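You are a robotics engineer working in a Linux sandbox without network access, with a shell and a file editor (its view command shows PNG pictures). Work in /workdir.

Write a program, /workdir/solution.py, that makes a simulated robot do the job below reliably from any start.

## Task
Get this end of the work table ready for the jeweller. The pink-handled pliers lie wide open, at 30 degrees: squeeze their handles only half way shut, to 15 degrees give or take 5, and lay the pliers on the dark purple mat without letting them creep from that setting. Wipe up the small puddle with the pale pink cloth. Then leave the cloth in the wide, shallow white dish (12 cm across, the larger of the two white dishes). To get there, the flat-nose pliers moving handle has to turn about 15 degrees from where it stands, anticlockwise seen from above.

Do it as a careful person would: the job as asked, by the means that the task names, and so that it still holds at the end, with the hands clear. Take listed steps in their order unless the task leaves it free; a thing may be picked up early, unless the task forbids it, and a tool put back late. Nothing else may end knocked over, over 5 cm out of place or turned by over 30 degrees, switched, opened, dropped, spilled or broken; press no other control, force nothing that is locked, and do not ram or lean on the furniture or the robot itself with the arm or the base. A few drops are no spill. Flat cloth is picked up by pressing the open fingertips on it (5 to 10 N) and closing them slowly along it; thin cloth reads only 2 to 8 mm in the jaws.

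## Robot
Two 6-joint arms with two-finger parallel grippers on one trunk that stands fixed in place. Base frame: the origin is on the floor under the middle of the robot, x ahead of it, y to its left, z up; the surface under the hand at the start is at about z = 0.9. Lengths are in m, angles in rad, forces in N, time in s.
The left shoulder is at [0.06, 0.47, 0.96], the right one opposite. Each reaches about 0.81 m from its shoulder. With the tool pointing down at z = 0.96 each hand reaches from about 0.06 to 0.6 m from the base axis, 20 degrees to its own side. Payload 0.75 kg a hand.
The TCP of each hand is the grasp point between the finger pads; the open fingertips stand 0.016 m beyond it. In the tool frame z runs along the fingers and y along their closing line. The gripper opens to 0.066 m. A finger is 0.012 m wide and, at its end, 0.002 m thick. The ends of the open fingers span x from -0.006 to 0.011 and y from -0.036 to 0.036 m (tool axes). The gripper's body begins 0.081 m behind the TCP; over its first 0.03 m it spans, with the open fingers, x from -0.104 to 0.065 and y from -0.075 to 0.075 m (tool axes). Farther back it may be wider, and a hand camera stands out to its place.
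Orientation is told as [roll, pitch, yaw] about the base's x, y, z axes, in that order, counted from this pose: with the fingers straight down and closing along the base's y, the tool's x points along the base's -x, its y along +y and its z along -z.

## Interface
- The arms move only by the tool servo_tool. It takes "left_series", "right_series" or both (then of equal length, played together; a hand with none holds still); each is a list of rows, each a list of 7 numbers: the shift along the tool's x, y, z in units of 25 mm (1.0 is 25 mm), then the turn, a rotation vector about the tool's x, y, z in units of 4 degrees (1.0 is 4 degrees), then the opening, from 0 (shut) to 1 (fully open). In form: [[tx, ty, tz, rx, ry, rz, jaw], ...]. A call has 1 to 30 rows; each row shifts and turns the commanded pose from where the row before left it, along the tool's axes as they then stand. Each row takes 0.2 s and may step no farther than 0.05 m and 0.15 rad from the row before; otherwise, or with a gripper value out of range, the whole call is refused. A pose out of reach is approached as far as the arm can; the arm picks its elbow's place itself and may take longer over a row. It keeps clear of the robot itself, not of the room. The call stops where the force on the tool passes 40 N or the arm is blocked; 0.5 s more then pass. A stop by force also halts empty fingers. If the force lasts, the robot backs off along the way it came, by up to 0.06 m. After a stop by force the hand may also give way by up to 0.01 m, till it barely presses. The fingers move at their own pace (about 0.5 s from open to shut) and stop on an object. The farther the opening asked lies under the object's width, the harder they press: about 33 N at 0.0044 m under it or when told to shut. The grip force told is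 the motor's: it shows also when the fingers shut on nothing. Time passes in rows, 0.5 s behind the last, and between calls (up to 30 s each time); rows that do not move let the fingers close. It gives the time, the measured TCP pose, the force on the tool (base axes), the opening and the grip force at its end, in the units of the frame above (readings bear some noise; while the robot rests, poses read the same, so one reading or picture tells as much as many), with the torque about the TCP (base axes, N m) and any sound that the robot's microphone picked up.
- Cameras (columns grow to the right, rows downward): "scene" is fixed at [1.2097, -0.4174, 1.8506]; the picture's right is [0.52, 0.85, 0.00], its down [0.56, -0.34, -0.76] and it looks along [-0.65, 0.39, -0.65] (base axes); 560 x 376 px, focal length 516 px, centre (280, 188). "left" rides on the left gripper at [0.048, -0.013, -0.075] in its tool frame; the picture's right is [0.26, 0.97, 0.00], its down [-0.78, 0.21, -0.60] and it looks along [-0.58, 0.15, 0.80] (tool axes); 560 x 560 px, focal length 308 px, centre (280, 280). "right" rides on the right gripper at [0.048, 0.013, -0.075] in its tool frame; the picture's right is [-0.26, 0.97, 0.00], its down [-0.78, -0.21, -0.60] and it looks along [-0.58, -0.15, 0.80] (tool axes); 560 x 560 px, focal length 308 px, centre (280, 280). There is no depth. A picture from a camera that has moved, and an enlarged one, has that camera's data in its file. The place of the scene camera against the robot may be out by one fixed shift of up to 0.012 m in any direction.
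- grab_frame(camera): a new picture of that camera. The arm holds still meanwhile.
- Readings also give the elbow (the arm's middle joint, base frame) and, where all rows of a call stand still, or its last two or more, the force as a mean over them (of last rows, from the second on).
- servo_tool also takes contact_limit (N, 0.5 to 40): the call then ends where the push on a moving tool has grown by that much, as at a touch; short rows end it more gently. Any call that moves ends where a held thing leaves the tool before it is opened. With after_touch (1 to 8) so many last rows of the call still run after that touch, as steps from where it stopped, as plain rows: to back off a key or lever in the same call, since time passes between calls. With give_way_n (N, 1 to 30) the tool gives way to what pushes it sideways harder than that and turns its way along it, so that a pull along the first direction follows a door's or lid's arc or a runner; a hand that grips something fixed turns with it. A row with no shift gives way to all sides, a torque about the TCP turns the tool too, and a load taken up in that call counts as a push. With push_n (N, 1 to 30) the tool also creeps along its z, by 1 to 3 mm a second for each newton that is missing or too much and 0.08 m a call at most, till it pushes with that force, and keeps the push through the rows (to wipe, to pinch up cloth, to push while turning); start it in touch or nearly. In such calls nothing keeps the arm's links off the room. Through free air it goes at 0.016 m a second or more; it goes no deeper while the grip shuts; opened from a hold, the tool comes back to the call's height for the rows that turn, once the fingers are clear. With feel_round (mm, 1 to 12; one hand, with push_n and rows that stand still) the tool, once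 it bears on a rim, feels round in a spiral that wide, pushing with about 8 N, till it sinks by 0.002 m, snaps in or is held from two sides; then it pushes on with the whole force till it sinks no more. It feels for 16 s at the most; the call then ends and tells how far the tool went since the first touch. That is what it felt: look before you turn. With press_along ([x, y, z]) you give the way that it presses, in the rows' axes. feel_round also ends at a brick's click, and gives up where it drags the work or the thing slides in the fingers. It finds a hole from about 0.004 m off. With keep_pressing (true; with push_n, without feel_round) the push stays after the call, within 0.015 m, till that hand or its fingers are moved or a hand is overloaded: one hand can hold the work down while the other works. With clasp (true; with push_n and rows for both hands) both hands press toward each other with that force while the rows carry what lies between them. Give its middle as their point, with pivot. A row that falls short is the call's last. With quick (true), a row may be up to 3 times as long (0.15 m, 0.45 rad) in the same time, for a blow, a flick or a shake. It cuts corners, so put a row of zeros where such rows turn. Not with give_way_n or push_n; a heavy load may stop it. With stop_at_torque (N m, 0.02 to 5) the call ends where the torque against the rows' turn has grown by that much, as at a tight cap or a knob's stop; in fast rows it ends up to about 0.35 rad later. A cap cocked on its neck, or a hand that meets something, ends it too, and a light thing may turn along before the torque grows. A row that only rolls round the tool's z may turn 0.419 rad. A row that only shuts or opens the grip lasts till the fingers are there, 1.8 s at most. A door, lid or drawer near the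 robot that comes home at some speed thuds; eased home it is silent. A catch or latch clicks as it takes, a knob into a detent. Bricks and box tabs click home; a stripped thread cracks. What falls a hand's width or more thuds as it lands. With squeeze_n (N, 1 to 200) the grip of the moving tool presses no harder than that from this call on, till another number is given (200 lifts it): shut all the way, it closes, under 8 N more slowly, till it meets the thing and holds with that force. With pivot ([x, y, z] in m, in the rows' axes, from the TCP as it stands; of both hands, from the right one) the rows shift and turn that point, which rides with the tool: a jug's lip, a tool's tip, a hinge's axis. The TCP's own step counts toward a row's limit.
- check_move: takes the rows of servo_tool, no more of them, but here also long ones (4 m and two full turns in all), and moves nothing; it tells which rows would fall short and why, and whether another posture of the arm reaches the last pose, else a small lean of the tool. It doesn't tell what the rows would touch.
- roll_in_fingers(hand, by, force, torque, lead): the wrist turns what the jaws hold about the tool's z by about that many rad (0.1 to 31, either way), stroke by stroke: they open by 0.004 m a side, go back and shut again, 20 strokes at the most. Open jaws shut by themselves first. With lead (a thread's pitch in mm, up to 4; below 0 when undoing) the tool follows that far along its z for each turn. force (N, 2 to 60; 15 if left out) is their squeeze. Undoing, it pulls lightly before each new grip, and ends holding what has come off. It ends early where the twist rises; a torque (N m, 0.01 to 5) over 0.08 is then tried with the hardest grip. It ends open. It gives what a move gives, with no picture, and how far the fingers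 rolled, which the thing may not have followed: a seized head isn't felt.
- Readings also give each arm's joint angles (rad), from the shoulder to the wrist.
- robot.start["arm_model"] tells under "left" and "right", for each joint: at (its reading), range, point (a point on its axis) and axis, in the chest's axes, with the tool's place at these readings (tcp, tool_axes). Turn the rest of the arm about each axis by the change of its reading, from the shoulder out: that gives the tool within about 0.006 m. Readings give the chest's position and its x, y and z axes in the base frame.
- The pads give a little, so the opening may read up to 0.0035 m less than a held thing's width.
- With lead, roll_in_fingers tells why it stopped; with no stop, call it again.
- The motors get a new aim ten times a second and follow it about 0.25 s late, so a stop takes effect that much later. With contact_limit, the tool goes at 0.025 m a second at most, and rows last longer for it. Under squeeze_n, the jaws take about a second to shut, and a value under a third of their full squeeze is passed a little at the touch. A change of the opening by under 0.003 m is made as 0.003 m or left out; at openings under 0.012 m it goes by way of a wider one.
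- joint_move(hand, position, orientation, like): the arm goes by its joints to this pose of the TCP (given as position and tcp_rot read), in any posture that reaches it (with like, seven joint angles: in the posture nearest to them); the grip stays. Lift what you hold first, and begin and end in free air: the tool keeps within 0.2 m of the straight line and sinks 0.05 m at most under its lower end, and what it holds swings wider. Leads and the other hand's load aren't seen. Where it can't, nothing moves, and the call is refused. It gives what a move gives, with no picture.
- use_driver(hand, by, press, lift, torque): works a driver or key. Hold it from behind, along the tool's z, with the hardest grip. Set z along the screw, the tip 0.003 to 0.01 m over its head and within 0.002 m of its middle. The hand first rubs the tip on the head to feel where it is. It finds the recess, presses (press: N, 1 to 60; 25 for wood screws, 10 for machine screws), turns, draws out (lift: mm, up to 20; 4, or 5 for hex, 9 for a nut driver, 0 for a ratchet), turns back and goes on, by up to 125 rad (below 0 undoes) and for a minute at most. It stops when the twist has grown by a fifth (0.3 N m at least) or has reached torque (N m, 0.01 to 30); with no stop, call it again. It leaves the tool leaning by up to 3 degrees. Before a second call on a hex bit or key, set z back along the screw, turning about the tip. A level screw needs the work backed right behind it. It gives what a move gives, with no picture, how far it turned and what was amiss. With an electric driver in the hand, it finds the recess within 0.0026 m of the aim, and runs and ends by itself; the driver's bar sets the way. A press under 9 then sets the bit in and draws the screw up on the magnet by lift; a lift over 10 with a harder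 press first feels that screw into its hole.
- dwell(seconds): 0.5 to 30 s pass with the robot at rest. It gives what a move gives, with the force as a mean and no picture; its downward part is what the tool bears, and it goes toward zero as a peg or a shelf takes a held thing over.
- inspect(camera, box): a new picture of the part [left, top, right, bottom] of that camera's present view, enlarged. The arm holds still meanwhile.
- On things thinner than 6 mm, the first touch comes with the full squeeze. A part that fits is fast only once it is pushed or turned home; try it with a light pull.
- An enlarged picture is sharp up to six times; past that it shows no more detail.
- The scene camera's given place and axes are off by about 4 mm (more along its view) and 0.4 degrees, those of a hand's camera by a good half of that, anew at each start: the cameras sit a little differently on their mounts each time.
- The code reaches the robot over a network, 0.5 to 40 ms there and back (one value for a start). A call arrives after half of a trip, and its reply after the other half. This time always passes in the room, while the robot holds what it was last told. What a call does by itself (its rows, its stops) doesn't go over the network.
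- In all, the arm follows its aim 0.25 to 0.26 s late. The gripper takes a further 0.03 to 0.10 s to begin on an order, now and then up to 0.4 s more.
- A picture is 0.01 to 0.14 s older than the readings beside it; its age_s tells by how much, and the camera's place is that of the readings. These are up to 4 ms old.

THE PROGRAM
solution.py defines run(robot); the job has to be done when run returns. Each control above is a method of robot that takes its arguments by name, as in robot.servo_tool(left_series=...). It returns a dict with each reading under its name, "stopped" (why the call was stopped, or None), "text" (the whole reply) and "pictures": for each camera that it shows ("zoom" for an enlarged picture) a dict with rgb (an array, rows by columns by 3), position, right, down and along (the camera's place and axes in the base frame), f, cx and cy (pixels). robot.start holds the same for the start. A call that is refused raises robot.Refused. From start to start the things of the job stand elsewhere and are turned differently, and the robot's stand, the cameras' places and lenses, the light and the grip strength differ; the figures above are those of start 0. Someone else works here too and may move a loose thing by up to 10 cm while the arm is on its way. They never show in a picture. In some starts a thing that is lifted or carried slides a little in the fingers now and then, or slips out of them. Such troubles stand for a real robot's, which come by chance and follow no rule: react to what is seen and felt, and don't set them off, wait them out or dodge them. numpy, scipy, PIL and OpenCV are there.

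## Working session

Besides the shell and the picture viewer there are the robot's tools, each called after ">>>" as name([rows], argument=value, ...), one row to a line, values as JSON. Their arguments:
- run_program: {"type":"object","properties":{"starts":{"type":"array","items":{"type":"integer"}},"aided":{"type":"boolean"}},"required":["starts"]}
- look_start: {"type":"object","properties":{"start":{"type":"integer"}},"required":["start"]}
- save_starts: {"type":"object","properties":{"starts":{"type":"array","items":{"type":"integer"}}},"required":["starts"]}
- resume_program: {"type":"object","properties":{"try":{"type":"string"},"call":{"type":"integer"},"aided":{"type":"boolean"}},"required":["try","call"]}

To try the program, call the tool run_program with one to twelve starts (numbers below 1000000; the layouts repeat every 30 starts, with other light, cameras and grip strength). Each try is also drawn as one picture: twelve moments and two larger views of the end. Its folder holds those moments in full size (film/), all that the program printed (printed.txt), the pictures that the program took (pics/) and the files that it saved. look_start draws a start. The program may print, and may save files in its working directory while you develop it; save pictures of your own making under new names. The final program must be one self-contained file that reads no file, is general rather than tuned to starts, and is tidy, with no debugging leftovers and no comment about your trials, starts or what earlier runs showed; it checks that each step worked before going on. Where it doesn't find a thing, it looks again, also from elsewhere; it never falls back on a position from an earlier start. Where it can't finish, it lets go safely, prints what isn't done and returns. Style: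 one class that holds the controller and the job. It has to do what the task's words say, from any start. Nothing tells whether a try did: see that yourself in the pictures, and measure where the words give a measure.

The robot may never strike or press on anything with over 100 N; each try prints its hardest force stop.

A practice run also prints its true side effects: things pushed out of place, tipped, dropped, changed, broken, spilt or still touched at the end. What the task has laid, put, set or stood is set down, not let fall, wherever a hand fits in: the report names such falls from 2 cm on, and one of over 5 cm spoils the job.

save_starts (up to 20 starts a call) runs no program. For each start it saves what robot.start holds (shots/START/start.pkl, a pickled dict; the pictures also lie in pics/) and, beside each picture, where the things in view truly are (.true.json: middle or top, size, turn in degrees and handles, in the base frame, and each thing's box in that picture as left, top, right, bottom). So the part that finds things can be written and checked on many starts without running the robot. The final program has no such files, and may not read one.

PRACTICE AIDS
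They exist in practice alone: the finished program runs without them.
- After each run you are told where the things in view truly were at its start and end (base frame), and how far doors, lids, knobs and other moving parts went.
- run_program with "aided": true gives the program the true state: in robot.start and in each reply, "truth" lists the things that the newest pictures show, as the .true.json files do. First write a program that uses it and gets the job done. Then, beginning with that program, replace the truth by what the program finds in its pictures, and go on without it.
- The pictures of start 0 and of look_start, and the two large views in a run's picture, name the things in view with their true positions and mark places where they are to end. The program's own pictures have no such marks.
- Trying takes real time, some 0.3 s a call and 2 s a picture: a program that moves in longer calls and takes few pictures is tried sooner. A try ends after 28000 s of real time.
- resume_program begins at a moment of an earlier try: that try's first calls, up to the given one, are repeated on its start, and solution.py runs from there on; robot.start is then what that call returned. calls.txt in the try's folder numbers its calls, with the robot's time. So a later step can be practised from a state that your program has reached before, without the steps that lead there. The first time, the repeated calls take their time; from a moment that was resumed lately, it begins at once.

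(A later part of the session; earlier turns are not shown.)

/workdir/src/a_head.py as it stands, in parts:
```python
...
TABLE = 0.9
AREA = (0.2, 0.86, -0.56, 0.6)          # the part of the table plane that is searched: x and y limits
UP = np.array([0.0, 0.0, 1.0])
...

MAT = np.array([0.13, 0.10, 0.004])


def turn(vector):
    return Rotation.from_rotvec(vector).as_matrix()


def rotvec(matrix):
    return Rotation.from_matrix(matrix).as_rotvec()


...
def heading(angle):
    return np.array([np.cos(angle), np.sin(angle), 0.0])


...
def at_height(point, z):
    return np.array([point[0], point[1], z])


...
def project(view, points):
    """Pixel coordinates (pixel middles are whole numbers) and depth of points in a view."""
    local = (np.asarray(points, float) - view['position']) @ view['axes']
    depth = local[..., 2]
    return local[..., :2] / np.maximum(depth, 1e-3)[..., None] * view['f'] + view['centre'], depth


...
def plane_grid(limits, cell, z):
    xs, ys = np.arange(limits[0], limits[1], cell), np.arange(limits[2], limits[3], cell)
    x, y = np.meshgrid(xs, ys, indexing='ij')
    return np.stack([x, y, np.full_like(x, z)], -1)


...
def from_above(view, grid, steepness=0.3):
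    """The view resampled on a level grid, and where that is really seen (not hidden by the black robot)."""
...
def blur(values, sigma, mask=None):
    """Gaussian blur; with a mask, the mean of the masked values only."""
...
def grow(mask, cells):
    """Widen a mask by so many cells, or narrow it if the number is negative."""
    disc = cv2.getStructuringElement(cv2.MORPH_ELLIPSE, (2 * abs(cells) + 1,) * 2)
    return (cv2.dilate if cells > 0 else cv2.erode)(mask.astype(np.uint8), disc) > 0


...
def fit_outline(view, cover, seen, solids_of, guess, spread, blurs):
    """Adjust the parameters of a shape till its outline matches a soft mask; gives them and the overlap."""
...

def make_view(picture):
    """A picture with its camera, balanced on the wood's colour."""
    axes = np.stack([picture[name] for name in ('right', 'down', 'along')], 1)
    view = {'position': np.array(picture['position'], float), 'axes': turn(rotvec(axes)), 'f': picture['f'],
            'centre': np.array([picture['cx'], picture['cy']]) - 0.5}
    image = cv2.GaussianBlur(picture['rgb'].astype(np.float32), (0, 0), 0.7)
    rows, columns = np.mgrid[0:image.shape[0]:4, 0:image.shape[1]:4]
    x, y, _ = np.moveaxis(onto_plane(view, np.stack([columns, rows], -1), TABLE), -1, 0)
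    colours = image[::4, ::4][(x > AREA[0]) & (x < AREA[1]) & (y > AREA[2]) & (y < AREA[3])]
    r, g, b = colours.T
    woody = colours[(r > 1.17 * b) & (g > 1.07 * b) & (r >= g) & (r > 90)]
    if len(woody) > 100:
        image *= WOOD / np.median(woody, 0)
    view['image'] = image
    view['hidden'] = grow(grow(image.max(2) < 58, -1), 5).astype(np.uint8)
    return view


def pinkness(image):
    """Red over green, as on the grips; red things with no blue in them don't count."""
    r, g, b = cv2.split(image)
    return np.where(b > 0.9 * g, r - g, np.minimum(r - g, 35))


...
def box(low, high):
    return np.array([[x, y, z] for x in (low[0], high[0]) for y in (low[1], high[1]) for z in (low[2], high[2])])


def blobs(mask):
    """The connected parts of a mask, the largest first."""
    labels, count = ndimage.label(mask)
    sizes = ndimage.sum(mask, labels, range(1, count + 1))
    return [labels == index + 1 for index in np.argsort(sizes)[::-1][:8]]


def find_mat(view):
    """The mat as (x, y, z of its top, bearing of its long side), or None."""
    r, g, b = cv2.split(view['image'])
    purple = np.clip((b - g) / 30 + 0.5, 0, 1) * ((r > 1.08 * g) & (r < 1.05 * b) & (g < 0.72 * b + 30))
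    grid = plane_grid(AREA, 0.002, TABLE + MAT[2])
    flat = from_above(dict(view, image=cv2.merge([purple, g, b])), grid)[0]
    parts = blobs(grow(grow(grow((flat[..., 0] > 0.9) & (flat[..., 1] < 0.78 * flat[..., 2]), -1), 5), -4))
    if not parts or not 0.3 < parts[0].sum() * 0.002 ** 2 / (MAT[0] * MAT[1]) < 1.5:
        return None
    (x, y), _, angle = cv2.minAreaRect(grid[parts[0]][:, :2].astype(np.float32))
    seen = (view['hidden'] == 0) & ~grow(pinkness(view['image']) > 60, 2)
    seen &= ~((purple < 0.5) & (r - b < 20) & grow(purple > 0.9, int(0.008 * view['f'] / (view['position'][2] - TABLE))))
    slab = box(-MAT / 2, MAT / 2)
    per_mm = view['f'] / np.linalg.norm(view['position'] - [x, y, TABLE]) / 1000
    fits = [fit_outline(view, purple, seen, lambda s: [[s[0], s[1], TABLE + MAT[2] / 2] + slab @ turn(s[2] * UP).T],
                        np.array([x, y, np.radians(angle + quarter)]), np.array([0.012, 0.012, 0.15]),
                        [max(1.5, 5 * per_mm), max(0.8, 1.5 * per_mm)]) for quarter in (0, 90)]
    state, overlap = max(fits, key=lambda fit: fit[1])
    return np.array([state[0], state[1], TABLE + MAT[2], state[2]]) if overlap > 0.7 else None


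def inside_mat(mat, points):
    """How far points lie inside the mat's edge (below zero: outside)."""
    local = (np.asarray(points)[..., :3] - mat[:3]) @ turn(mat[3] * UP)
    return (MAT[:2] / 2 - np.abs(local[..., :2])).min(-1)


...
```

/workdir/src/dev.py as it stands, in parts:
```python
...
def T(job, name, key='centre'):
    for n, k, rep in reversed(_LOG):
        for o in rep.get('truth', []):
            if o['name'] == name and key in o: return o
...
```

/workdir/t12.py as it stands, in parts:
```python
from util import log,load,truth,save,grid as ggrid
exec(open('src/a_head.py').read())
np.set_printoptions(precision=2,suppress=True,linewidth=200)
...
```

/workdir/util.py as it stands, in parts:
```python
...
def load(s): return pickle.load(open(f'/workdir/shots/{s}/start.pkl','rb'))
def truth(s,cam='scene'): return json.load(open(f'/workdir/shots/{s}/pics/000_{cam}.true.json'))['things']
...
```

```bash
cd /workdir && python3 - <<'EOF'
s=open('src/a_head.py').read()
i=s.index('def find_mat(view):'); k=s.index('def inside_mat(')
new='''def tints(image):
    """Red over green and blue over green, which shade leaves nearly alone."""
    r, g, b = cv2.split(image + 4)
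    return r / g, b / g


def cloth_colour(image):
    red, blue = tints(image)
    return (red > 1.07) & (red < 1.4) & (blue > 0.94) & (blue < 1.03 * red) & (image[..., 1] > 60)


def spread_out(view, mask, z, cell=0.002):
    """A mask of a view laid on the level plane at height z, cleared of specks; also its grid and what is seen."""
    grid = plane_grid(AREA, cell, z)
    flat, seen = from_above(dict(view, image=cv2.merge([mask.astype(np.float32)] * 3)), grid)
    return grow(grow(flat[..., 0] > 0.5, -2), 2), grid, seen


def blurs_for(view, point):
    per_mm = view['f'] / np.linalg.norm(view['position'] - point) / 1000
    return [max(1.5, 5 * per_mm), max(0.8, 1.5 * per_mm)]


def find_mat(view):
    """The mat as (x, y, z of its top, bearing of its long side), or None."""
    red, blue = tints(view['image'])
    purple = np.clip((blue - 1.03) / 0.3 + 0.5, 0, 1) * ((red > 1.0) & (red < 1.5))
    sure = (blue > 1.22) & (blue > 1.08 * red) & (red > 1.0)
    flat, grid, _ = spread_out(view, sure, TABLE + MAT[2])
    parts = blobs(grow(grow(flat, 6), -6))
    if not parts or not 0.25 < parts[0].sum() * 0.002 ** 2 / (MAT[0] * MAT[1]) < 1.5:
        return None
    (x, y), _, angle = cv2.minAreaRect(grid[parts[0]][:, :2].astype(np.float32))
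    blurs = blurs_for(view, [x, y, TABLE])
    steel = (purple < 0.5) & (red - blue < 0.1) & grow(sure, int(2 * blurs[0]))
    seen = (view['hidden'] == 0) & ~grow(pinkness(view['image']) > 60, 2) & ~steel
    slab = box(-MAT / 2, MAT / 2)
    fits = [fit_outline(view, purple * grow(sure, 3), seen,
                        lambda s: [[s[0], s[1], TABLE + MAT[2] / 2] + slab @ turn(s[2] * UP).T],
                        np.array([x, y, np.radians(angle + quarter)]), np.array([0.012, 0.012, 0.15]), blurs)
            for quarter in (0, 90)]
    state, overlap = max(fits, key=lambda fit: fit[1])
    return np.array([state[0], state[1], TABLE + MAT[2], state[2]]) if overlap > 0.7 else None


def find_cloth(view, base=TABLE):
    """The cloth in a view, or None: its middle, its outline on the table and what share of its edge shows."""
    mask, z = cloth_colour(view['image']), base
    for _ in range(2):
        flat, grid, seen = spread_out(view, mask, z)
        parts = blobs(grow(grow(flat, 6), -6))
        if not parts or parts[0].sum() * 0.002 ** 2 < 0.07 * CLOTH ** 2:
            return None
        hull = cv2.convexHull(grid[parts[0]][:, :2].astype(np.float32))
        moments = cv2.moments(hull)
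        # The less table it covers, the higher it is heaped.
        z = base + 0.025 * np.clip(1.3 - 1.5 * moments['m00'] / CLOTH ** 2, 0, 1)
    edge = grow(parts[0], 3) & ~parts[0]
    return {'middle': np.array([moments['m10'] / moments['m00'], moments['m01'] / moments['m00'], base]),
            'outline': hull[:, 0], 'shown': seen[edge].mean(), 'height': 2 * (z - base)}


def dish_solid(x, y, scale=1.0):
    ring = np.array([heading(angle) for angle in np.arange(24) * np.pi / 12]) * DISH_RADIUS * scale
    return [x, y, TABLE] + np.vstack([ring + DISH_HEIGHT * UP, 0.65 * ring])


def find_dish(view):
    """The middle of the wide white dish's bottom, or None. Cloth that lies in it counts as part of it."""
    red, blue = tints(view['image'])
    white = (red < 1.08) & (blue > 0.86) & (blue < 1.08) & (view['image'][..., 1] > 110)
    flat, grid, seen = spread_out(view, white | cloth_colour(view['image']), TABLE + DISH_HEIGHT, 0.004)
    bare = spread_out(view, white, TABLE + DISH_HEIGHT, 0.004)[0]
    radii = np.hypot(*np.mgrid[-21:22, -21:22]) * 0.004 / DISH_RADIUS
    disc, rim, ring = (part / part.sum() for part in (radii < 0.9, abs(radii - 0.8) < 0.15, abs(radii - 1.25) < 0.13))
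    signed = np.where(flat, 1.0, -1.0) * seen
    scores = cv2.filter2D(signed, -1, disc - ring) * (cv2.filter2D(bare.astype(float), -1, rim) > 0.2)
    if scores.max() < 1.0:
        return None
    x, y, _ = grid[np.unravel_index(scores.argmax(), scores.shape)]
    state, overlap = fit_outline(view, (white | cloth_colour(view['image'])).astype(np.float32), view['hidden'] == 0,
                                 lambda s: [dish_solid(*s)], np.array([x, y, 1.0]), np.array([0.01, 0.01, 0.06]),
                                 blurs_for(view, [x, y, TABLE]))
    return np.array([state[0], state[1], TABLE + 0.004]) if overlap > 0.7 and abs(state[2] - 1) < 0.15 else None


def find_press(view):
    """Balls that hold the blue press with its raised lever, the one tall thing near the work; or None."""
    red, blue = tints(view['image'])
    cover = ((blue > 1.45 * red) & (red < 1.0)).astype(np.float32)
    evidence = blur(cover, 2)
    inner = np.vstack([low + (high - low) * np.random.default_rng(0).random((40, 3)) for low, high in PRESS_BOXES])
    spots = plane_grid(AREA, 0.015, TABLE).reshape(-1, 1, 3)
    best, guess = 0.3, None
    for angle in np.radians(np.arange(0, 360, 20)):
        pixels, depth = project(view, spots + inner @ turn(angle * UP).T)
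        u, v = (np.clip(pixels[..., k], -9, 2000).astype(np.float32) for k in (0, 1))
        scores = (cv2.remap(evidence, u, v, cv2.INTER_LINEAR) * (depth > 0.05)).mean(1)
        if scores.max() > best:
            best, guess = scores.max(), np.r_[spots[scores.argmax(), 0, :2], angle]
    if guess is None:
        return None
    state, overlap = fit_outline(
        view, cover, (cover > 0) | (view['hidden'] == 0) & (abs(red - blue) > 0.15),
        lambda s: [at_height(s, TABLE) + box(*limits) @ turn(s[2] * UP).T for limits in PRESS_BOXES],
        guess, np.array([0.015, 0.015, 0.2]), blurs_for(view, at_height(guess, TABLE)))
    balls = np.vstack([np.linspace(*rod, 10) for rod in PRESS_RODS])
    print('press', np.round(state, 3), round(best, 2), round(overlap, 2), end=' ')
    return np.c_[at_height(state, TABLE) + balls[:, :3] @ turn(state[2] * UP).T, balls[:, 3]] if overlap > 0.6 else None


'''
s=s[:i]+new+s[k:]
s=s.replace("MAT = np.array([0.13, 0.10, 0.004])\n", '''MAT = np.array([0.13, 0.10, 0.004])
CLOTH = 0.147
DISH_RADIUS, DISH_HEIGHT = 0.061, 0.021

# The ring press, from the foot of its ram: its blue boxes (base, column, head) and rods of balls that hold all of it.
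PRESS_BOXES = np.array([[[-0.05, -0.055, 0], [0.05, 0.1, 0.018]], [[-0.018, 0.052, 0], [0.018, 0.092, 0.185]],
                        [[-0.019, -0.02, 0.125], [0.019, 0.09, 0.185]]])
PRESS_RODS = np.array([[[0, 0.072, 0.02, 0.028], [0, 0.072, 0.165, 0.028]], [[0, 0, 0.02, 0.03], [0, 0, 0.165, 0.028]],
                       [[0.03, 0.025, 0.162, 0.012], [0.03, -0.063, 0.405, 0.016]]])
''')
open('src/a_head.py','w').write(s)
EOF
cat > t13.py <<'EOF'
from util import log,load,truth,save,grid as ggrid
import time,sys
exec(open('src/a_head.py').read())
np.set_printoptions(precision=3,suppress=True,linewidth=200)
cam=sys.argv[1]
def d(a,b): return None if a is None else np.round((a[:2]-np.array(b)[:2])*1000).astype(int).tolist()
tt=np.zeros(4)
for s in range(50):
    v=make_view(load(s)['pictures'][cam]); T={o['name']:o for o in truth(s)}
    t0=time.time(); m=find_mat(v); t=T['bead mat']; t1=time.time()
    c=find_cloth(v); t2=time.time(); di=find_dish(v); t3=time.time()
    C=np.array(T['polishing cloth']['centre'])
    print(s,'mat',d(m,t.get('centre') or t['top']),None if m is None else round((np.degrees(m[3])-t['yaw']+90)%180-90),'cloth',c and (d(c['middle'],C),round(float(c['shown']),2),round(float(c['height']),3)),'dish',d(di,T['drip dish'].get('centre') or T['drip dish']['top']),end=' ')
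    p=find_press(v); t4=time.time(); print(None if p is None else d(p[10],C+[0.082,0.304,0]))
    tt+=np.diff([t0,t1,t2,t3,t4])
print(tt/50)
EOF
python3 t13.py scene
```

```text
0 mat [-13, 4] 0 cloth ([-14, 8], 1.0, 0.0) dish [-9, 6] press [0.458 0.424 6.356] 0.62 0.74 [-12, 14]
1 mat [-5, 9] 0 cloth ([-7, 13], 1.0, 0.0) dish [-3, 13] press [0.521 0.322 0.122] 0.46 0.7 [1, 12]
2 mat [1, -4] 0 cloth ([3, -4], 1.0, 0.0) dish [6, -6] press [0.477 0.408 0.057] 0.73 0.8 [7, -2]
3 mat [-18, -4] 0 cloth ([-15, -1], 1.0, 0.0) dish [-11, 1] press [0.404 0.372 4.551] 0.81 0.74 [-66, 61]
4 mat [-20, -10] 1 cloth ([-18, -8], 1.0, 0.0) dish [-13, -9] press [0.458 0.251 0.041] 0.79 0.77 [-12, -9]
5 mat [3, 10] 0 cloth ([2, 13], 1.0, 0.0) dish [7, 13] press [0.459 0.413 3.493] 0.66 0.66 [-11, 102]
6 mat [2, -1] 0 cloth ([1, -2], 1.0, 0.0) dish [2, -3] press [0.472 0.306 0.033] 0.76 0.77 [2, -4]
7 mat [-7, 13] 0 cloth ([-7, 12], 1.0, 0.0) dish [-6, 16] press [0.416 0.287 5.27 ] 0.82 0.69 [-54, 26]
8 mat [-3, -2] 0 cloth ([-7, -1], 1.0, 0.0) dish [-6, -2] press [0.463 0.308 0.048] 0.73 0.76 [-7, -2]
9 mat [5, -18] 0 cloth ([6, -18], 1.0, 0.0) dish [5, -20] press [0.526 0.34  3.34 ] 0.43 0.57 None
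10 mat [-17, 3] 0 cloth ([-16, 3], 1.0, 0.0) dish [-14, 1] press [0.511 0.257 0.726] 0.57 0.5 None
11 mat [-12, 3] 0 cloth ([-11, 5], 1.0, 0.0) dish [-6, 2] press [0.464 0.41  6.308] 0.67 0.86 [-6, 0]
12 mat [-2, -15] 0 cloth ([-2, -14], 1.0, 0.0) dish [-3, -17] press [0.489 0.293 6.477] 0.44 0.93 [19, -17]
13 mat [3, -2] 0 cloth ([2, -2], 1.0, 0.0) dish [5, -2] press [ 0.239 -0.366  4.541] 0.74 0.88 [-231, -727]
14 mat [2, 0] 1 cloth ([0, 1], 1.0, 0.0) dish [2, -1] press [0.475 0.304 0.083] 0.56 0.7 [5, -6]
15 mat [-6, -6] 0 cloth ([-7, -1], 1.0, 0.0) dish [-1, -2] press [0.465 0.411 6.293] 0.72 0.79 [-5, 1]
16 mat [-10, -6] -1 cloth ([-9, -6], 1.0, 0.0) dish [-4, -6] press [0.521 0.257 0.114] 0.72 0.69 [1, -4]
17 mat [1, -13] 1 cloth ([0, -10], 1.0, 0.0) dish [5, -7] press [0.428 0.482 4.322] 0.78 0.63 [-42, 72]
18 mat [-8, -12] 0 cloth ([-11, -6], 1.0, 0.0) dish [-4, -4] press [ 0.514  0.356 -0.007] 0.64 0.79 [-6, -4]
19 mat [-2, -2] -1 cloth ([-3, -6], 1.0, 0.0) dish [-4, -6] press [ 0.469  0.399 -0.032] 0.82 0.84 [-1, -12]
20 mat [4, 3] 0 cloth ([2, 1], 1.0, 0.0) dish [1, -5] press [0.473 0.341 3.093] 0.59 0.74 [3, 30]
21 mat [-1, 2] 1 cloth ([3, 2], 1.0, 0.0) dish [5, -2] press [0.522 0.38  0.731] 0.53 0.5 None
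22 mat [1, -2] 0 cloth ([2, -3], 1.0, 0.0) dish [2, -3] press [0.427 0.411 4.526] 0.5 0.54 None
23 mat [9, -8] 0 cloth ([9, -6], 1.0, 0.0) dish [10, -9] press [0.501 0.272 0.403] 0.65 0.57 None
24 mat [-1, -3] 0 cloth ([-2, 2], 1.0, 0.0) dish [4, 0] press [0.472 0.264 6.286] 0.65 0.79 [2, 4]
25 mat [-1, 2] 0 cloth ([-5, 7], 1.0, 0.0) dish [-1, 8] press [0.465 0.369 6.313] 0.68 0.86 [-5, 9]
26 mat [-3, -3] 0 cloth ([-4, -2], 1.0, 0.0) dish [1, -2] press [ 0.471  0.357 -0.002] 0.75 0.85 [1, -4]
27 mat [5, 1] 0 cloth ([3, -3], 1.0, 0.0) dish [3, -8] press [0.479 0.297 6.367] 0.65 0.82 [9, -13]
28 mat [4, -2] -1 cloth ([5, -1], 1.0, 0.0) dish [9, -2] press [0.481 0.309 0.01 ] 0.74 0.77 [11, -2]
29 mat [-20, 1] 0 cloth ([-21, 4], 1.0, 0.0) dish [-16, 4] press [0.453 0.267 6.305] 0.7 0.84 [-17, 6]
30 mat [-6, -17] 2 cloth ([-7, -14], 1.0, 0.0) dish [-5, -16] press [0.464 0.394 0.035] 0.73 0.78 [-6, -16]
31 mat [-11, -14] 1 cloth ([-10, -11], 1.0, 0.0) dish [-2, -11] None
32 mat [-8, -6] 0 cloth ([-6, -7], 1.0, 0.0) dish [-3, -9] press [0.467 0.404 6.356] 0.52 0.62 [-3, -7]
33 mat [-14, -15] 2 cloth ([-13, -10], 1.0, 0.0) dish [-8, -4] press [0.458 0.305 0.119] 0.84 0.87 [-12, -6]
34 mat [-8, 14] 0 cloth ([-11, 9], 1.0, 0.0) dish [-10, 9] press [0.525 0.349 1.962] 0.8 0.79 [55, 89]
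35 mat [-5, -11] 1 cloth ([-7, -10], 1.0, 0.0) dish [-3, -10] press [0.465 0.301 0.04 ] 0.81 0.84 [-5, -9]
36 mat [-9, -6] 0 cloth ([-10, -4], 1.0, 0.0) dish [-9, -5] press [0.466 0.303 0.159] 0.55 0.71 [-4, -7]
37 mat [-14, 2] 0 cloth ([-15, 8], 1.0, 0.0) dish [-10, 9] press [0.458 0.336 3.279] 0.67 0.69 [-12, 75]
38 mat [-13, -8] -1 cloth ([-13, -8], 1.0, 0.0) dish [-8, -10] press [0.461 0.302 6.333] 0.69 0.77 [-9, -8]
39 mat [6, 10] 0 cloth ([7, 9], 0.86, 0.0) dish [7, 10] press [0.517 0.396 4.015] 0.42 0.47 None
40 mat [-5, 5] 0 cloth ([19, 3], 0.72, 0.012) dish [-4, 5] press [0.433 0.301 5.511] 0.63 0.61 [-37, -9]
41 mat [-8, -9] 0 cloth ([-5, -7], 0.89, 0.0) dish [-3, -3] press [0.528 0.501 2.087] 0.77 0.75 [58, 90]
42 mat [4, -7] 2 cloth ([3, -5], 1.0, 0.0) dish [6, -1] press [0.543 0.383 1.825] 0.75 0.81 [73, 73]
43 mat [-1, 0] 1 cloth ([0, 0], 1.0, 0.0) dish [4, 1] press [0.553 0.437 1.709] 0.74 0.56 None
44 mat [4, -1] 1 cloth ([5, 2], 1.0, 0.0) dish [9, 2] press [ 0.478  0.314 -0.036] 0.75 0.81 [8, 4]
45 mat [-11, -4] 0 cloth ([-12, -2], 1.0, 0.0) dish [-11, -1] press [0.426 0.487 4.215] 0.8 0.62 [-44, 77]
46 mat [-7, -16] -1 cloth ([-5, -12], 1.0, 0.0) dish [1, -9] press [ 0.519  0.253 -0.041] 0.79 0.8 [-1, -8]
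47 mat [2, -1] 1 cloth ([4, 0], 1.0, 0.0) dish [6, 1] press [ 0.478  0.409 -0.03 ] 0.7 0.68 [8, -2]
48 mat [-6, -14] 1 cloth ([-7, -11], 1.0, 0.0) dish [-5, -9] press [0.467 0.415 4.534] 0.74 0.54 None
49 mat [13, 4] 1 cloth ([10, 2], 1.0, 0.0) dish [11, 2] press [ 0.479  0.409 -0.016] 0.83 0.85 [9, -1]
[0.123 0.134 0.084 1.113]
```

```bash
cd /workdir && python3 - <<'EOF'
s=open('src/a_head.py').read()
i=s.index('def find_press(view):'); k=s.index('def inside_mat(')
new='''def find_press(view):
    """The foot of the ram of the blue press, the one tall thing near the work, which stands square; or None."""
    red, blue = tints(view['image'])
    cover = ((blue > 1.45 * red) & (red < 1.0)).astype(np.float32)
    inner = np.vstack([box(*np.linspace(low, high, 7)[[k, -1 - k]]) for low, high in PRESS_BOXES for k in (1, 2)])
    spots = plane_grid(view['area'], 0.008, TABLE).reshape(-1, 1, 3)
    pixels, depth = project(view, spots + inner)
    u, v = (np.clip(pixels[..., k], -9, 2000).astype(np.float32) for k in (0, 1))
    scores = (cv2.remap(blur(cover, 2), u, v, cv2.INTER_LINEAR) * (depth > 0.05)).mean(1)
    if scores.max() < 0.3:
        return None
    spot = spots[scores.argmax(), 0]
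    state, overlap = fit_outline(view, cover, (cover > 0) | (view['hidden'] == 0) & (abs(red - blue) > 0.15),
                                 lambda s: [at_height(s, TABLE) + box(*limits) for limits in PRESS_BOXES],
                                 spot[:2], np.array([0.012, 0.012]), blurs_for(view, spot))
    print('press', round(scores.max(), 2), round(overlap, 2), end=' ')
    return at_height(state, TABLE) if overlap > 0.6 else None


def find_table(view):
    """The limits in x and y of the table top, as far as it shows, with a margin for what overhangs."""
    red, blue = tints(view['image'])
    flat, grid, _ = spread_out(view, (red > 1.07) & (blue < 0.84), TABLE, 0.004)
    x, y, _ = grid[blobs(flat)[0]].T
    return x.min() - 0.04, x.max(), y.min() - 0.04, y.max()


'''
s=s[:i]+new+s[k:]
s=s.replace("    grid = plane_grid(AREA, cell, z)\n    flat, seen","    grid = plane_grid(view['area'], cell, z)\n    flat, seen")
s=s.replace("        grid = plane_grid(AREA, cell, z)\n        image, seen","        grid = plane_grid(view['area'], cell, z)\n        image, seen")
s=s.replace('''def make_view(picture):
    """A picture with its camera, balanced on the wood's colour."""''','''def make_view(picture, area=AREA):
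    """A picture with its camera, balanced on the wood's colour, and the part of the table plane to search in it."""''')
s=s.replace("'centre': np.array([picture['cx'], picture['cy']]) - 0.5}","'centre': np.array([picture['cx'], picture['cy']]) - 0.5, 'area': area}")
s=s.replace("(x > AREA[0]) & (x < AREA[1]) & (y > AREA[2]) & (y < AREA[3])","(x > area[0]) & (x < area[1]) & (y > area[2]) & (y < area[3])")
open('src/a_head.py','w').write(s)
s=open('t13.py').read()
s=s.replace("v=make_view(load(s)['pictures'][cam]);","P=load(s)['pictures']; area=find_table(make_view(P['scene'])); v=make_view(P[cam],area);")
s=s.replace("d(p[10],C+[0.082,0.304,0]))","d(p,C+[0.082,0.304,0]),np.round(area,2) if cam=='scene' else '')")
open('t13.py','w').write(s)
EOF
python3 t13.py scene | sed -e 's/mat.*cloth/cloth/' -e 's/dish.*press/press/'
```

```text
0 cloth ([-14, 8], 1.0, 0.0) press 0.67 0.73 [-13, 12] [ 0.19  0.86 -0.3   0.6 ]
1 cloth ([-7, 13], 1.0, 0.0) press 0.53 0.66 [-5, 12] [ 0.26  0.86 -0.31  0.54]
2 cloth ([3, -4], 1.0, 0.0) press 0.83 0.79 [6, -4] [ 0.22  0.86 -0.31  0.6 ]
3 cloth ([-15, -1], 1.0, 0.0) press 0.82 0.81 [-10, 1] [ 0.2   0.86 -0.39  0.51]
4 cloth ([-18, -8], 1.0, 0.0) press 0.76 0.77 [-12, -9] [ 0.2   0.86 -0.44  0.24]
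5 cloth ([2, 13], 1.0, 0.0) press 0.71 0.8 [5, 15] [ 0.22  0.83 -0.38  0.53]
6 cloth ([1, -2], 1.0, 0.0) press 0.86 0.77 [2, -4] [ 0.22  0.73 -0.39  0.42]
7 cloth ([-7, 12], 1.0, 0.0) press 0.82 0.84 [-6, 13] [ 0.21  0.83 -0.41  0.31]
8 cloth ([-7, -1], 1.0, 0.0) press 0.86 0.75 [-9, -2] [ 0.21  0.66 -0.39  0.43]
9 cloth ([6, -18], 1.0, 0.0) press 0.49 0.6 [8, -31] [ 0.26  0.86 -0.42  0.51]
10 cloth ([-16, 3], 1.0, 0.0) press 0.62 0.71 [-15, 4] [ 0.2   0.86 -0.39  0.52]
11 cloth ([-11, 5], 1.0, 0.0) press 0.75 0.86 [-6, -1] [ 0.2   0.81 -0.29  0.6 ]
12 cloth ([-2, -14], 1.0, 0.0) press 0.46 0.92 [3, -21] [ 0.16  0.86 -0.41  0.52]
13 cloth ([2, -2], 1.0, 0.0) press 0.75 0.81 [7, -6] [ 0.22  0.71 -0.34  0.46]
14 cloth ([0, 1], 1.0, 0.0) press 0.61 0.69 [2, -4] [ 0.22  0.86 -0.39  0.52]
15 cloth ([-7, -1], 1.0, 0.0) press 0.78 0.79 [-5, 0] [ 0.2   0.86 -0.31  0.54]
16 cloth ([-9, -6], 1.0, 0.0) press 0.77 0.69 [-2, -6] [ 0.26  0.76 -0.44  0.39]
17 cloth ([0, -10], 1.0, 0.0) press 0.63 0.74 [2, -7] [ 0.22  0.86 -0.3   0.39]
18 cloth ([-11, -6], 1.0, 0.0) press 0.73 0.79 [-6, -4] [ 0.27  0.86 -0.35  0.49]
19 cloth ([-3, -6], 1.0, 0.0) press 0.77 0.84 [1, -12] [ 0.22  0.86 -0.28  0.38]
20 cloth ([2, 1], 1.0, 0.0) press 0.66 0.74 [3, -16] [ 0.22  0.86 -0.37  0.51]
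21 cloth ([3, 2], 1.0, 0.0) press 0.57 0.66 [5, -3] [ 0.22  0.86 -0.32  0.6 ]
22 cloth ([2, -3], 1.0, 0.0) press 0.55 0.36 None [ 0.22  0.86 -0.29  0.39]
23 cloth ([9, -6], 1.0, 0.0) press 0.7 0.73 [10, -9] [ 0.22  0.86 -0.4   0.51]
24 cloth ([-2, 2], 1.0, 0.0) press 0.68 0.79 [3, 4] [ 0.21  0.76 -0.44  0.42]
25 cloth ([-5, 7], 1.0, 0.0) press 0.72 0.85 [-6, 10] [ 0.2   0.86 -0.35  0.59]
26 cloth ([-4, -2], 1.0, 0.0) press 0.82 0.85 [1, -4] [ 0.22  0.71 -0.34  0.49]
27 cloth ([3, -3], 1.0, 0.0) press 0.75 0.8 [8, -16] [ 0.22  0.8  -0.39  0.5 ]
28 cloth ([5, -1], 1.0, 0.0) press 0.86 0.76 [11, -2] [ 0.23  0.81 -0.39  0.4 ]
29 cloth ([-21, 4], 1.0, 0.0) press 0.77 0.84 [-18, 5] [ 0.2   0.76 -0.44  0.47]
30 cloth ([-7, -14], 1.0, 0.0) press 0.79 0.78 [-7, -17] [ 0.22  0.86 -0.31  0.5 ]
31 cloth ([-10, -11], 1.0, 0.0) dish [-2, -11] None [ 0.26  0.86 -0.4   0.36]
32 cloth ([-6, -7], 1.0, 0.0) press 0.56 0.61 [-6, -4] [ 0.2   0.85 -0.32  0.6 ]
33 cloth ([-13, -10], 1.0, 0.0) press 0.83 0.86 [-18, -6] [ 0.21  0.86 -0.39  0.46]
34 cloth ([-11, 9], 1.0, 0.0) press 0.79 0.8 [-12, 4] [ 0.21  0.86 -0.42  0.32]
35 cloth ([-7, -10], 1.0, 0.0) press 0.88 0.84 [-6, -9] [ 0.22  0.86 -0.4   0.31]
36 cloth ([-10, -4], 1.0, 0.0) press 0.64 0.71 [-11, -6] [ 0.2   0.86 -0.4   0.51]
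37 cloth ([-15, 8], 1.0, 0.0) press 0.73 0.8 [-13, 13] [ 0.2   0.83 -0.44  0.48]
38 cloth ([-13, -8], 1.0, 0.0) press 0.81 0.76 [-9, -9] [ 0.21  0.86 -0.41  0.5 ]
39 cloth ([7, 9], 0.86, 0.0) press 0.46 0.46 None [ 0.27  0.86 -0.37  0.48]
40 cloth ([19, 3], 0.72, 0.012) press 0.72 0.77 [-4, 4] [ 0.22  0.86 -0.38  0.35]
41 cloth ([-5, -7], 0.88, 0.0) press 0.8 0.83 [-5, -5] [ 0.22  0.86 -0.29  0.46]
42 cloth ([3, -5], 1.0, 0.0) press 0.79 0.8 [3, -8] [ 0.22  0.86 -0.39  0.34]
43 cloth ([0, 0], 1.0, 0.0) press 0.72 0.74 [5, 1] [ 0.22  0.86 -0.34  0.36]
44 cloth ([5, 2], 1.0, 0.0) press 0.74 0.81 [9, 4] [ 0.22  0.86 -0.39  0.32]
45 cloth ([-13, -2], 1.0, 0.0) press 0.87 0.82 [-13, -2] [ 0.2   0.86 -0.29  0.6 ]
46 cloth ([-5, -12], 1.0, 0.0) press 0.89 0.8 [-1, -8] [ 0.27  0.83 -0.45  0.34]
47 cloth ([4, 0], 1.0, 0.0) press 0.79 0.68 [8, -2] [ 0.23  0.86 -0.29  0.48]
48 cloth ([-7, -11], 1.0, 0.0) press 0.76 0.68 [-7, -10] [ 0.26  0.86 -0.34  0.44]
49 cloth ([10, 2], 1.0, 0.0) press 0.91 0.85 [10, -1] [ 0.23  0.86 -0.28  0.6 ]
[0.098 0.091 0.075 0.101]
```

```bash
cd /workdir && python3 t13.py left | cut -c1-110 | grep -v "mat None None cloth None dish None None" | head -60
```

```text
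0 mat None None cloth ([6, 6], 0.83, 0.0) dish [14, 12] press 0.42 0.96 [7, 23] 
1 mat None None cloth ([8, 12], 0.81, 0.0) dish [6, 17] press 0.36 0.97 [6, 37] 
2 mat None None cloth ([9, 7], 0.89, 0.0) dish [13, 19] None 
3 mat None None cloth ([-13, -4], 0.73, 0.0) dish [-37, -6] None 
4 mat None None cloth ([0, -12], 0.69, 0.0) dish [9, -20] None 
5 mat None None cloth ([-1, -9], 0.78, 0.0) dish [5, -16] None 
6 mat None None cloth ([-6, 29], 0.86, 0.0) dish None None 
7 mat None None cloth None dish None press 0.36 0.83 [-25, 9] 
8 mat None None cloth ([-9, 7], 0.68, 0.0) dish [-6, -2] press 0.4 0.97 [-13, -7] 
9 mat None None cloth ([-26, 40], 0.69, 0.023) dish [-54, 3] None 
10 mat None None cloth ([12, 25], 0.81, 0.0) dish [20, 51] None 
11 mat None None cloth ([3, 0], 0.82, 0.0) dish [9, -5] None 
12 mat None None cloth ([-12, 10], 0.74, 0.0) dish [7, -21] press 0.32 0.81 [35, -13] 
13 mat None None cloth ([31, 20], 0.7, 0.0) dish None press 0.48 0.91 [50, 17] 
14 mat None None cloth ([5, 8], 0.79, 0.0) dish [18, 6] None 
15 mat None None cloth ([7, 0], 0.97, 0.0) dish [28, 1] press 0.34 0.84 [31, 21] 
16 mat None None cloth ([10, 21], 0.68, 0.013) dish [16, -1] None 
17 mat None None cloth ([6, 12], 0.84, 0.0) dish [20, 13] None 
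18 mat None None cloth ([23, 3], 0.7, 0.0) dish [24, 14] press 0.4 0.95 [-16, 0] 
19 mat None None cloth ([4, 9], 0.75, 0.0) dish [25, 10] None 
20 mat None None cloth ([-3, 8], 0.78, 0.0) dish [2, -5] press 0.45 0.74 [-61, -114] 
21 mat None None cloth ([13, 1], 0.93, 0.0) dish [32, 19] None 
22 mat None None cloth ([-2, 4], 0.91, 0.0) dish [-3, 9] None 
23 mat None None cloth ([-9, -1], 0.78, 0.0) dish [-27, -8] press 0.33 0.61 [28, -78] 
24 mat None None cloth ([9, 17], 0.76, 0.0) dish [33, 6] None 
25 mat None None cloth ([7, -6], 0.7, 0.0) dish [19, 2] press 0.47 0.95 [3, -6] 
26 mat None None cloth ([8, -8], 0.67, 0.0) dish [26, -14] press 0.32 0.95 [52, 69] 
27 mat None None cloth ([1, -4], 0.74, 0.0) dish [-13, 6] None 
28 mat None None cloth ([-9, -3], 0.76, 0.0) dish [-35, -6] None 
29 mat None None cloth ([1, 0], 0.63, 0.0) dish [15, -4] press 0.32 0.88 [28, 53] 
30 mat None None cloth ([6, 5], 0.87, 0.0) dish [17, 13] None 
31 mat None None cloth ([11, 28], 0.69, 0.005) dish [4, 19] press 0.37 0.95 [-12, 11] 
32 mat None None cloth ([6, 5], 0.92, 0.0) dish [7, 18] None 
33 mat None None cloth ([-15, 0], 0.69, 0.0) dish [-38, -4] press 0.37 0.81 [100, 91] 
34 mat None None cloth None dish None press 0.38 0.37 None 
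35 mat None None cloth ([-2, 2], 0.73, 0.0) dish [5, -12] None 
36 mat None None cloth ([-7, 28], 0.86, 0.0) dish [-36, 35] None 
37 mat None None cloth ([12, 25], 0.71, 0.0) dish [39, 14] press 0.4 0.98 [45, 25] 
38 mat None None cloth ([-13, 7], 0.7, 0.0) dish [-21, -7] None 
39 mat None None cloth ([-28, 29], 0.71, 0.017) dish [-56, -4] press 0.42 0.93 [-45, -8] 
40 mat None None cloth ([12, 29], 0.71, 0.0) dish [23, 52] None 
41 mat None None cloth ([-5, 3], 0.77, 0.0) dish [-3, -8] None 
42 mat None None cloth ([-4, 3], 0.82, 0.0) dish [17, -23] None 
43 mat [15, 27] 85 cloth ([27, 12], 0.8, 0.0) dish None None 
44 mat None None cloth ([3, 13], 0.72, 0.0) dish [18, 4] press 0.46 0.84 [12, -12] 
45 mat None None cloth ([3, 5], 0.79, 0.0) dish [18, -3] press 0.31 0.95 [21, 1] 
46 mat None None cloth ([9, 45], 0.6, 0.04) dish [24, -3] None 
47 mat None None cloth ([8, 8], 0.93, 0.0) dish [24, 15] None 
48 mat None None cloth ([23, 6], 0.68, 0.0) dish [19, 11] None 
49 mat None None cloth ([11, 5], 0.92, 0.0) dish [36, 14] None 
[0.058 0.091 0.084 0.098]
```

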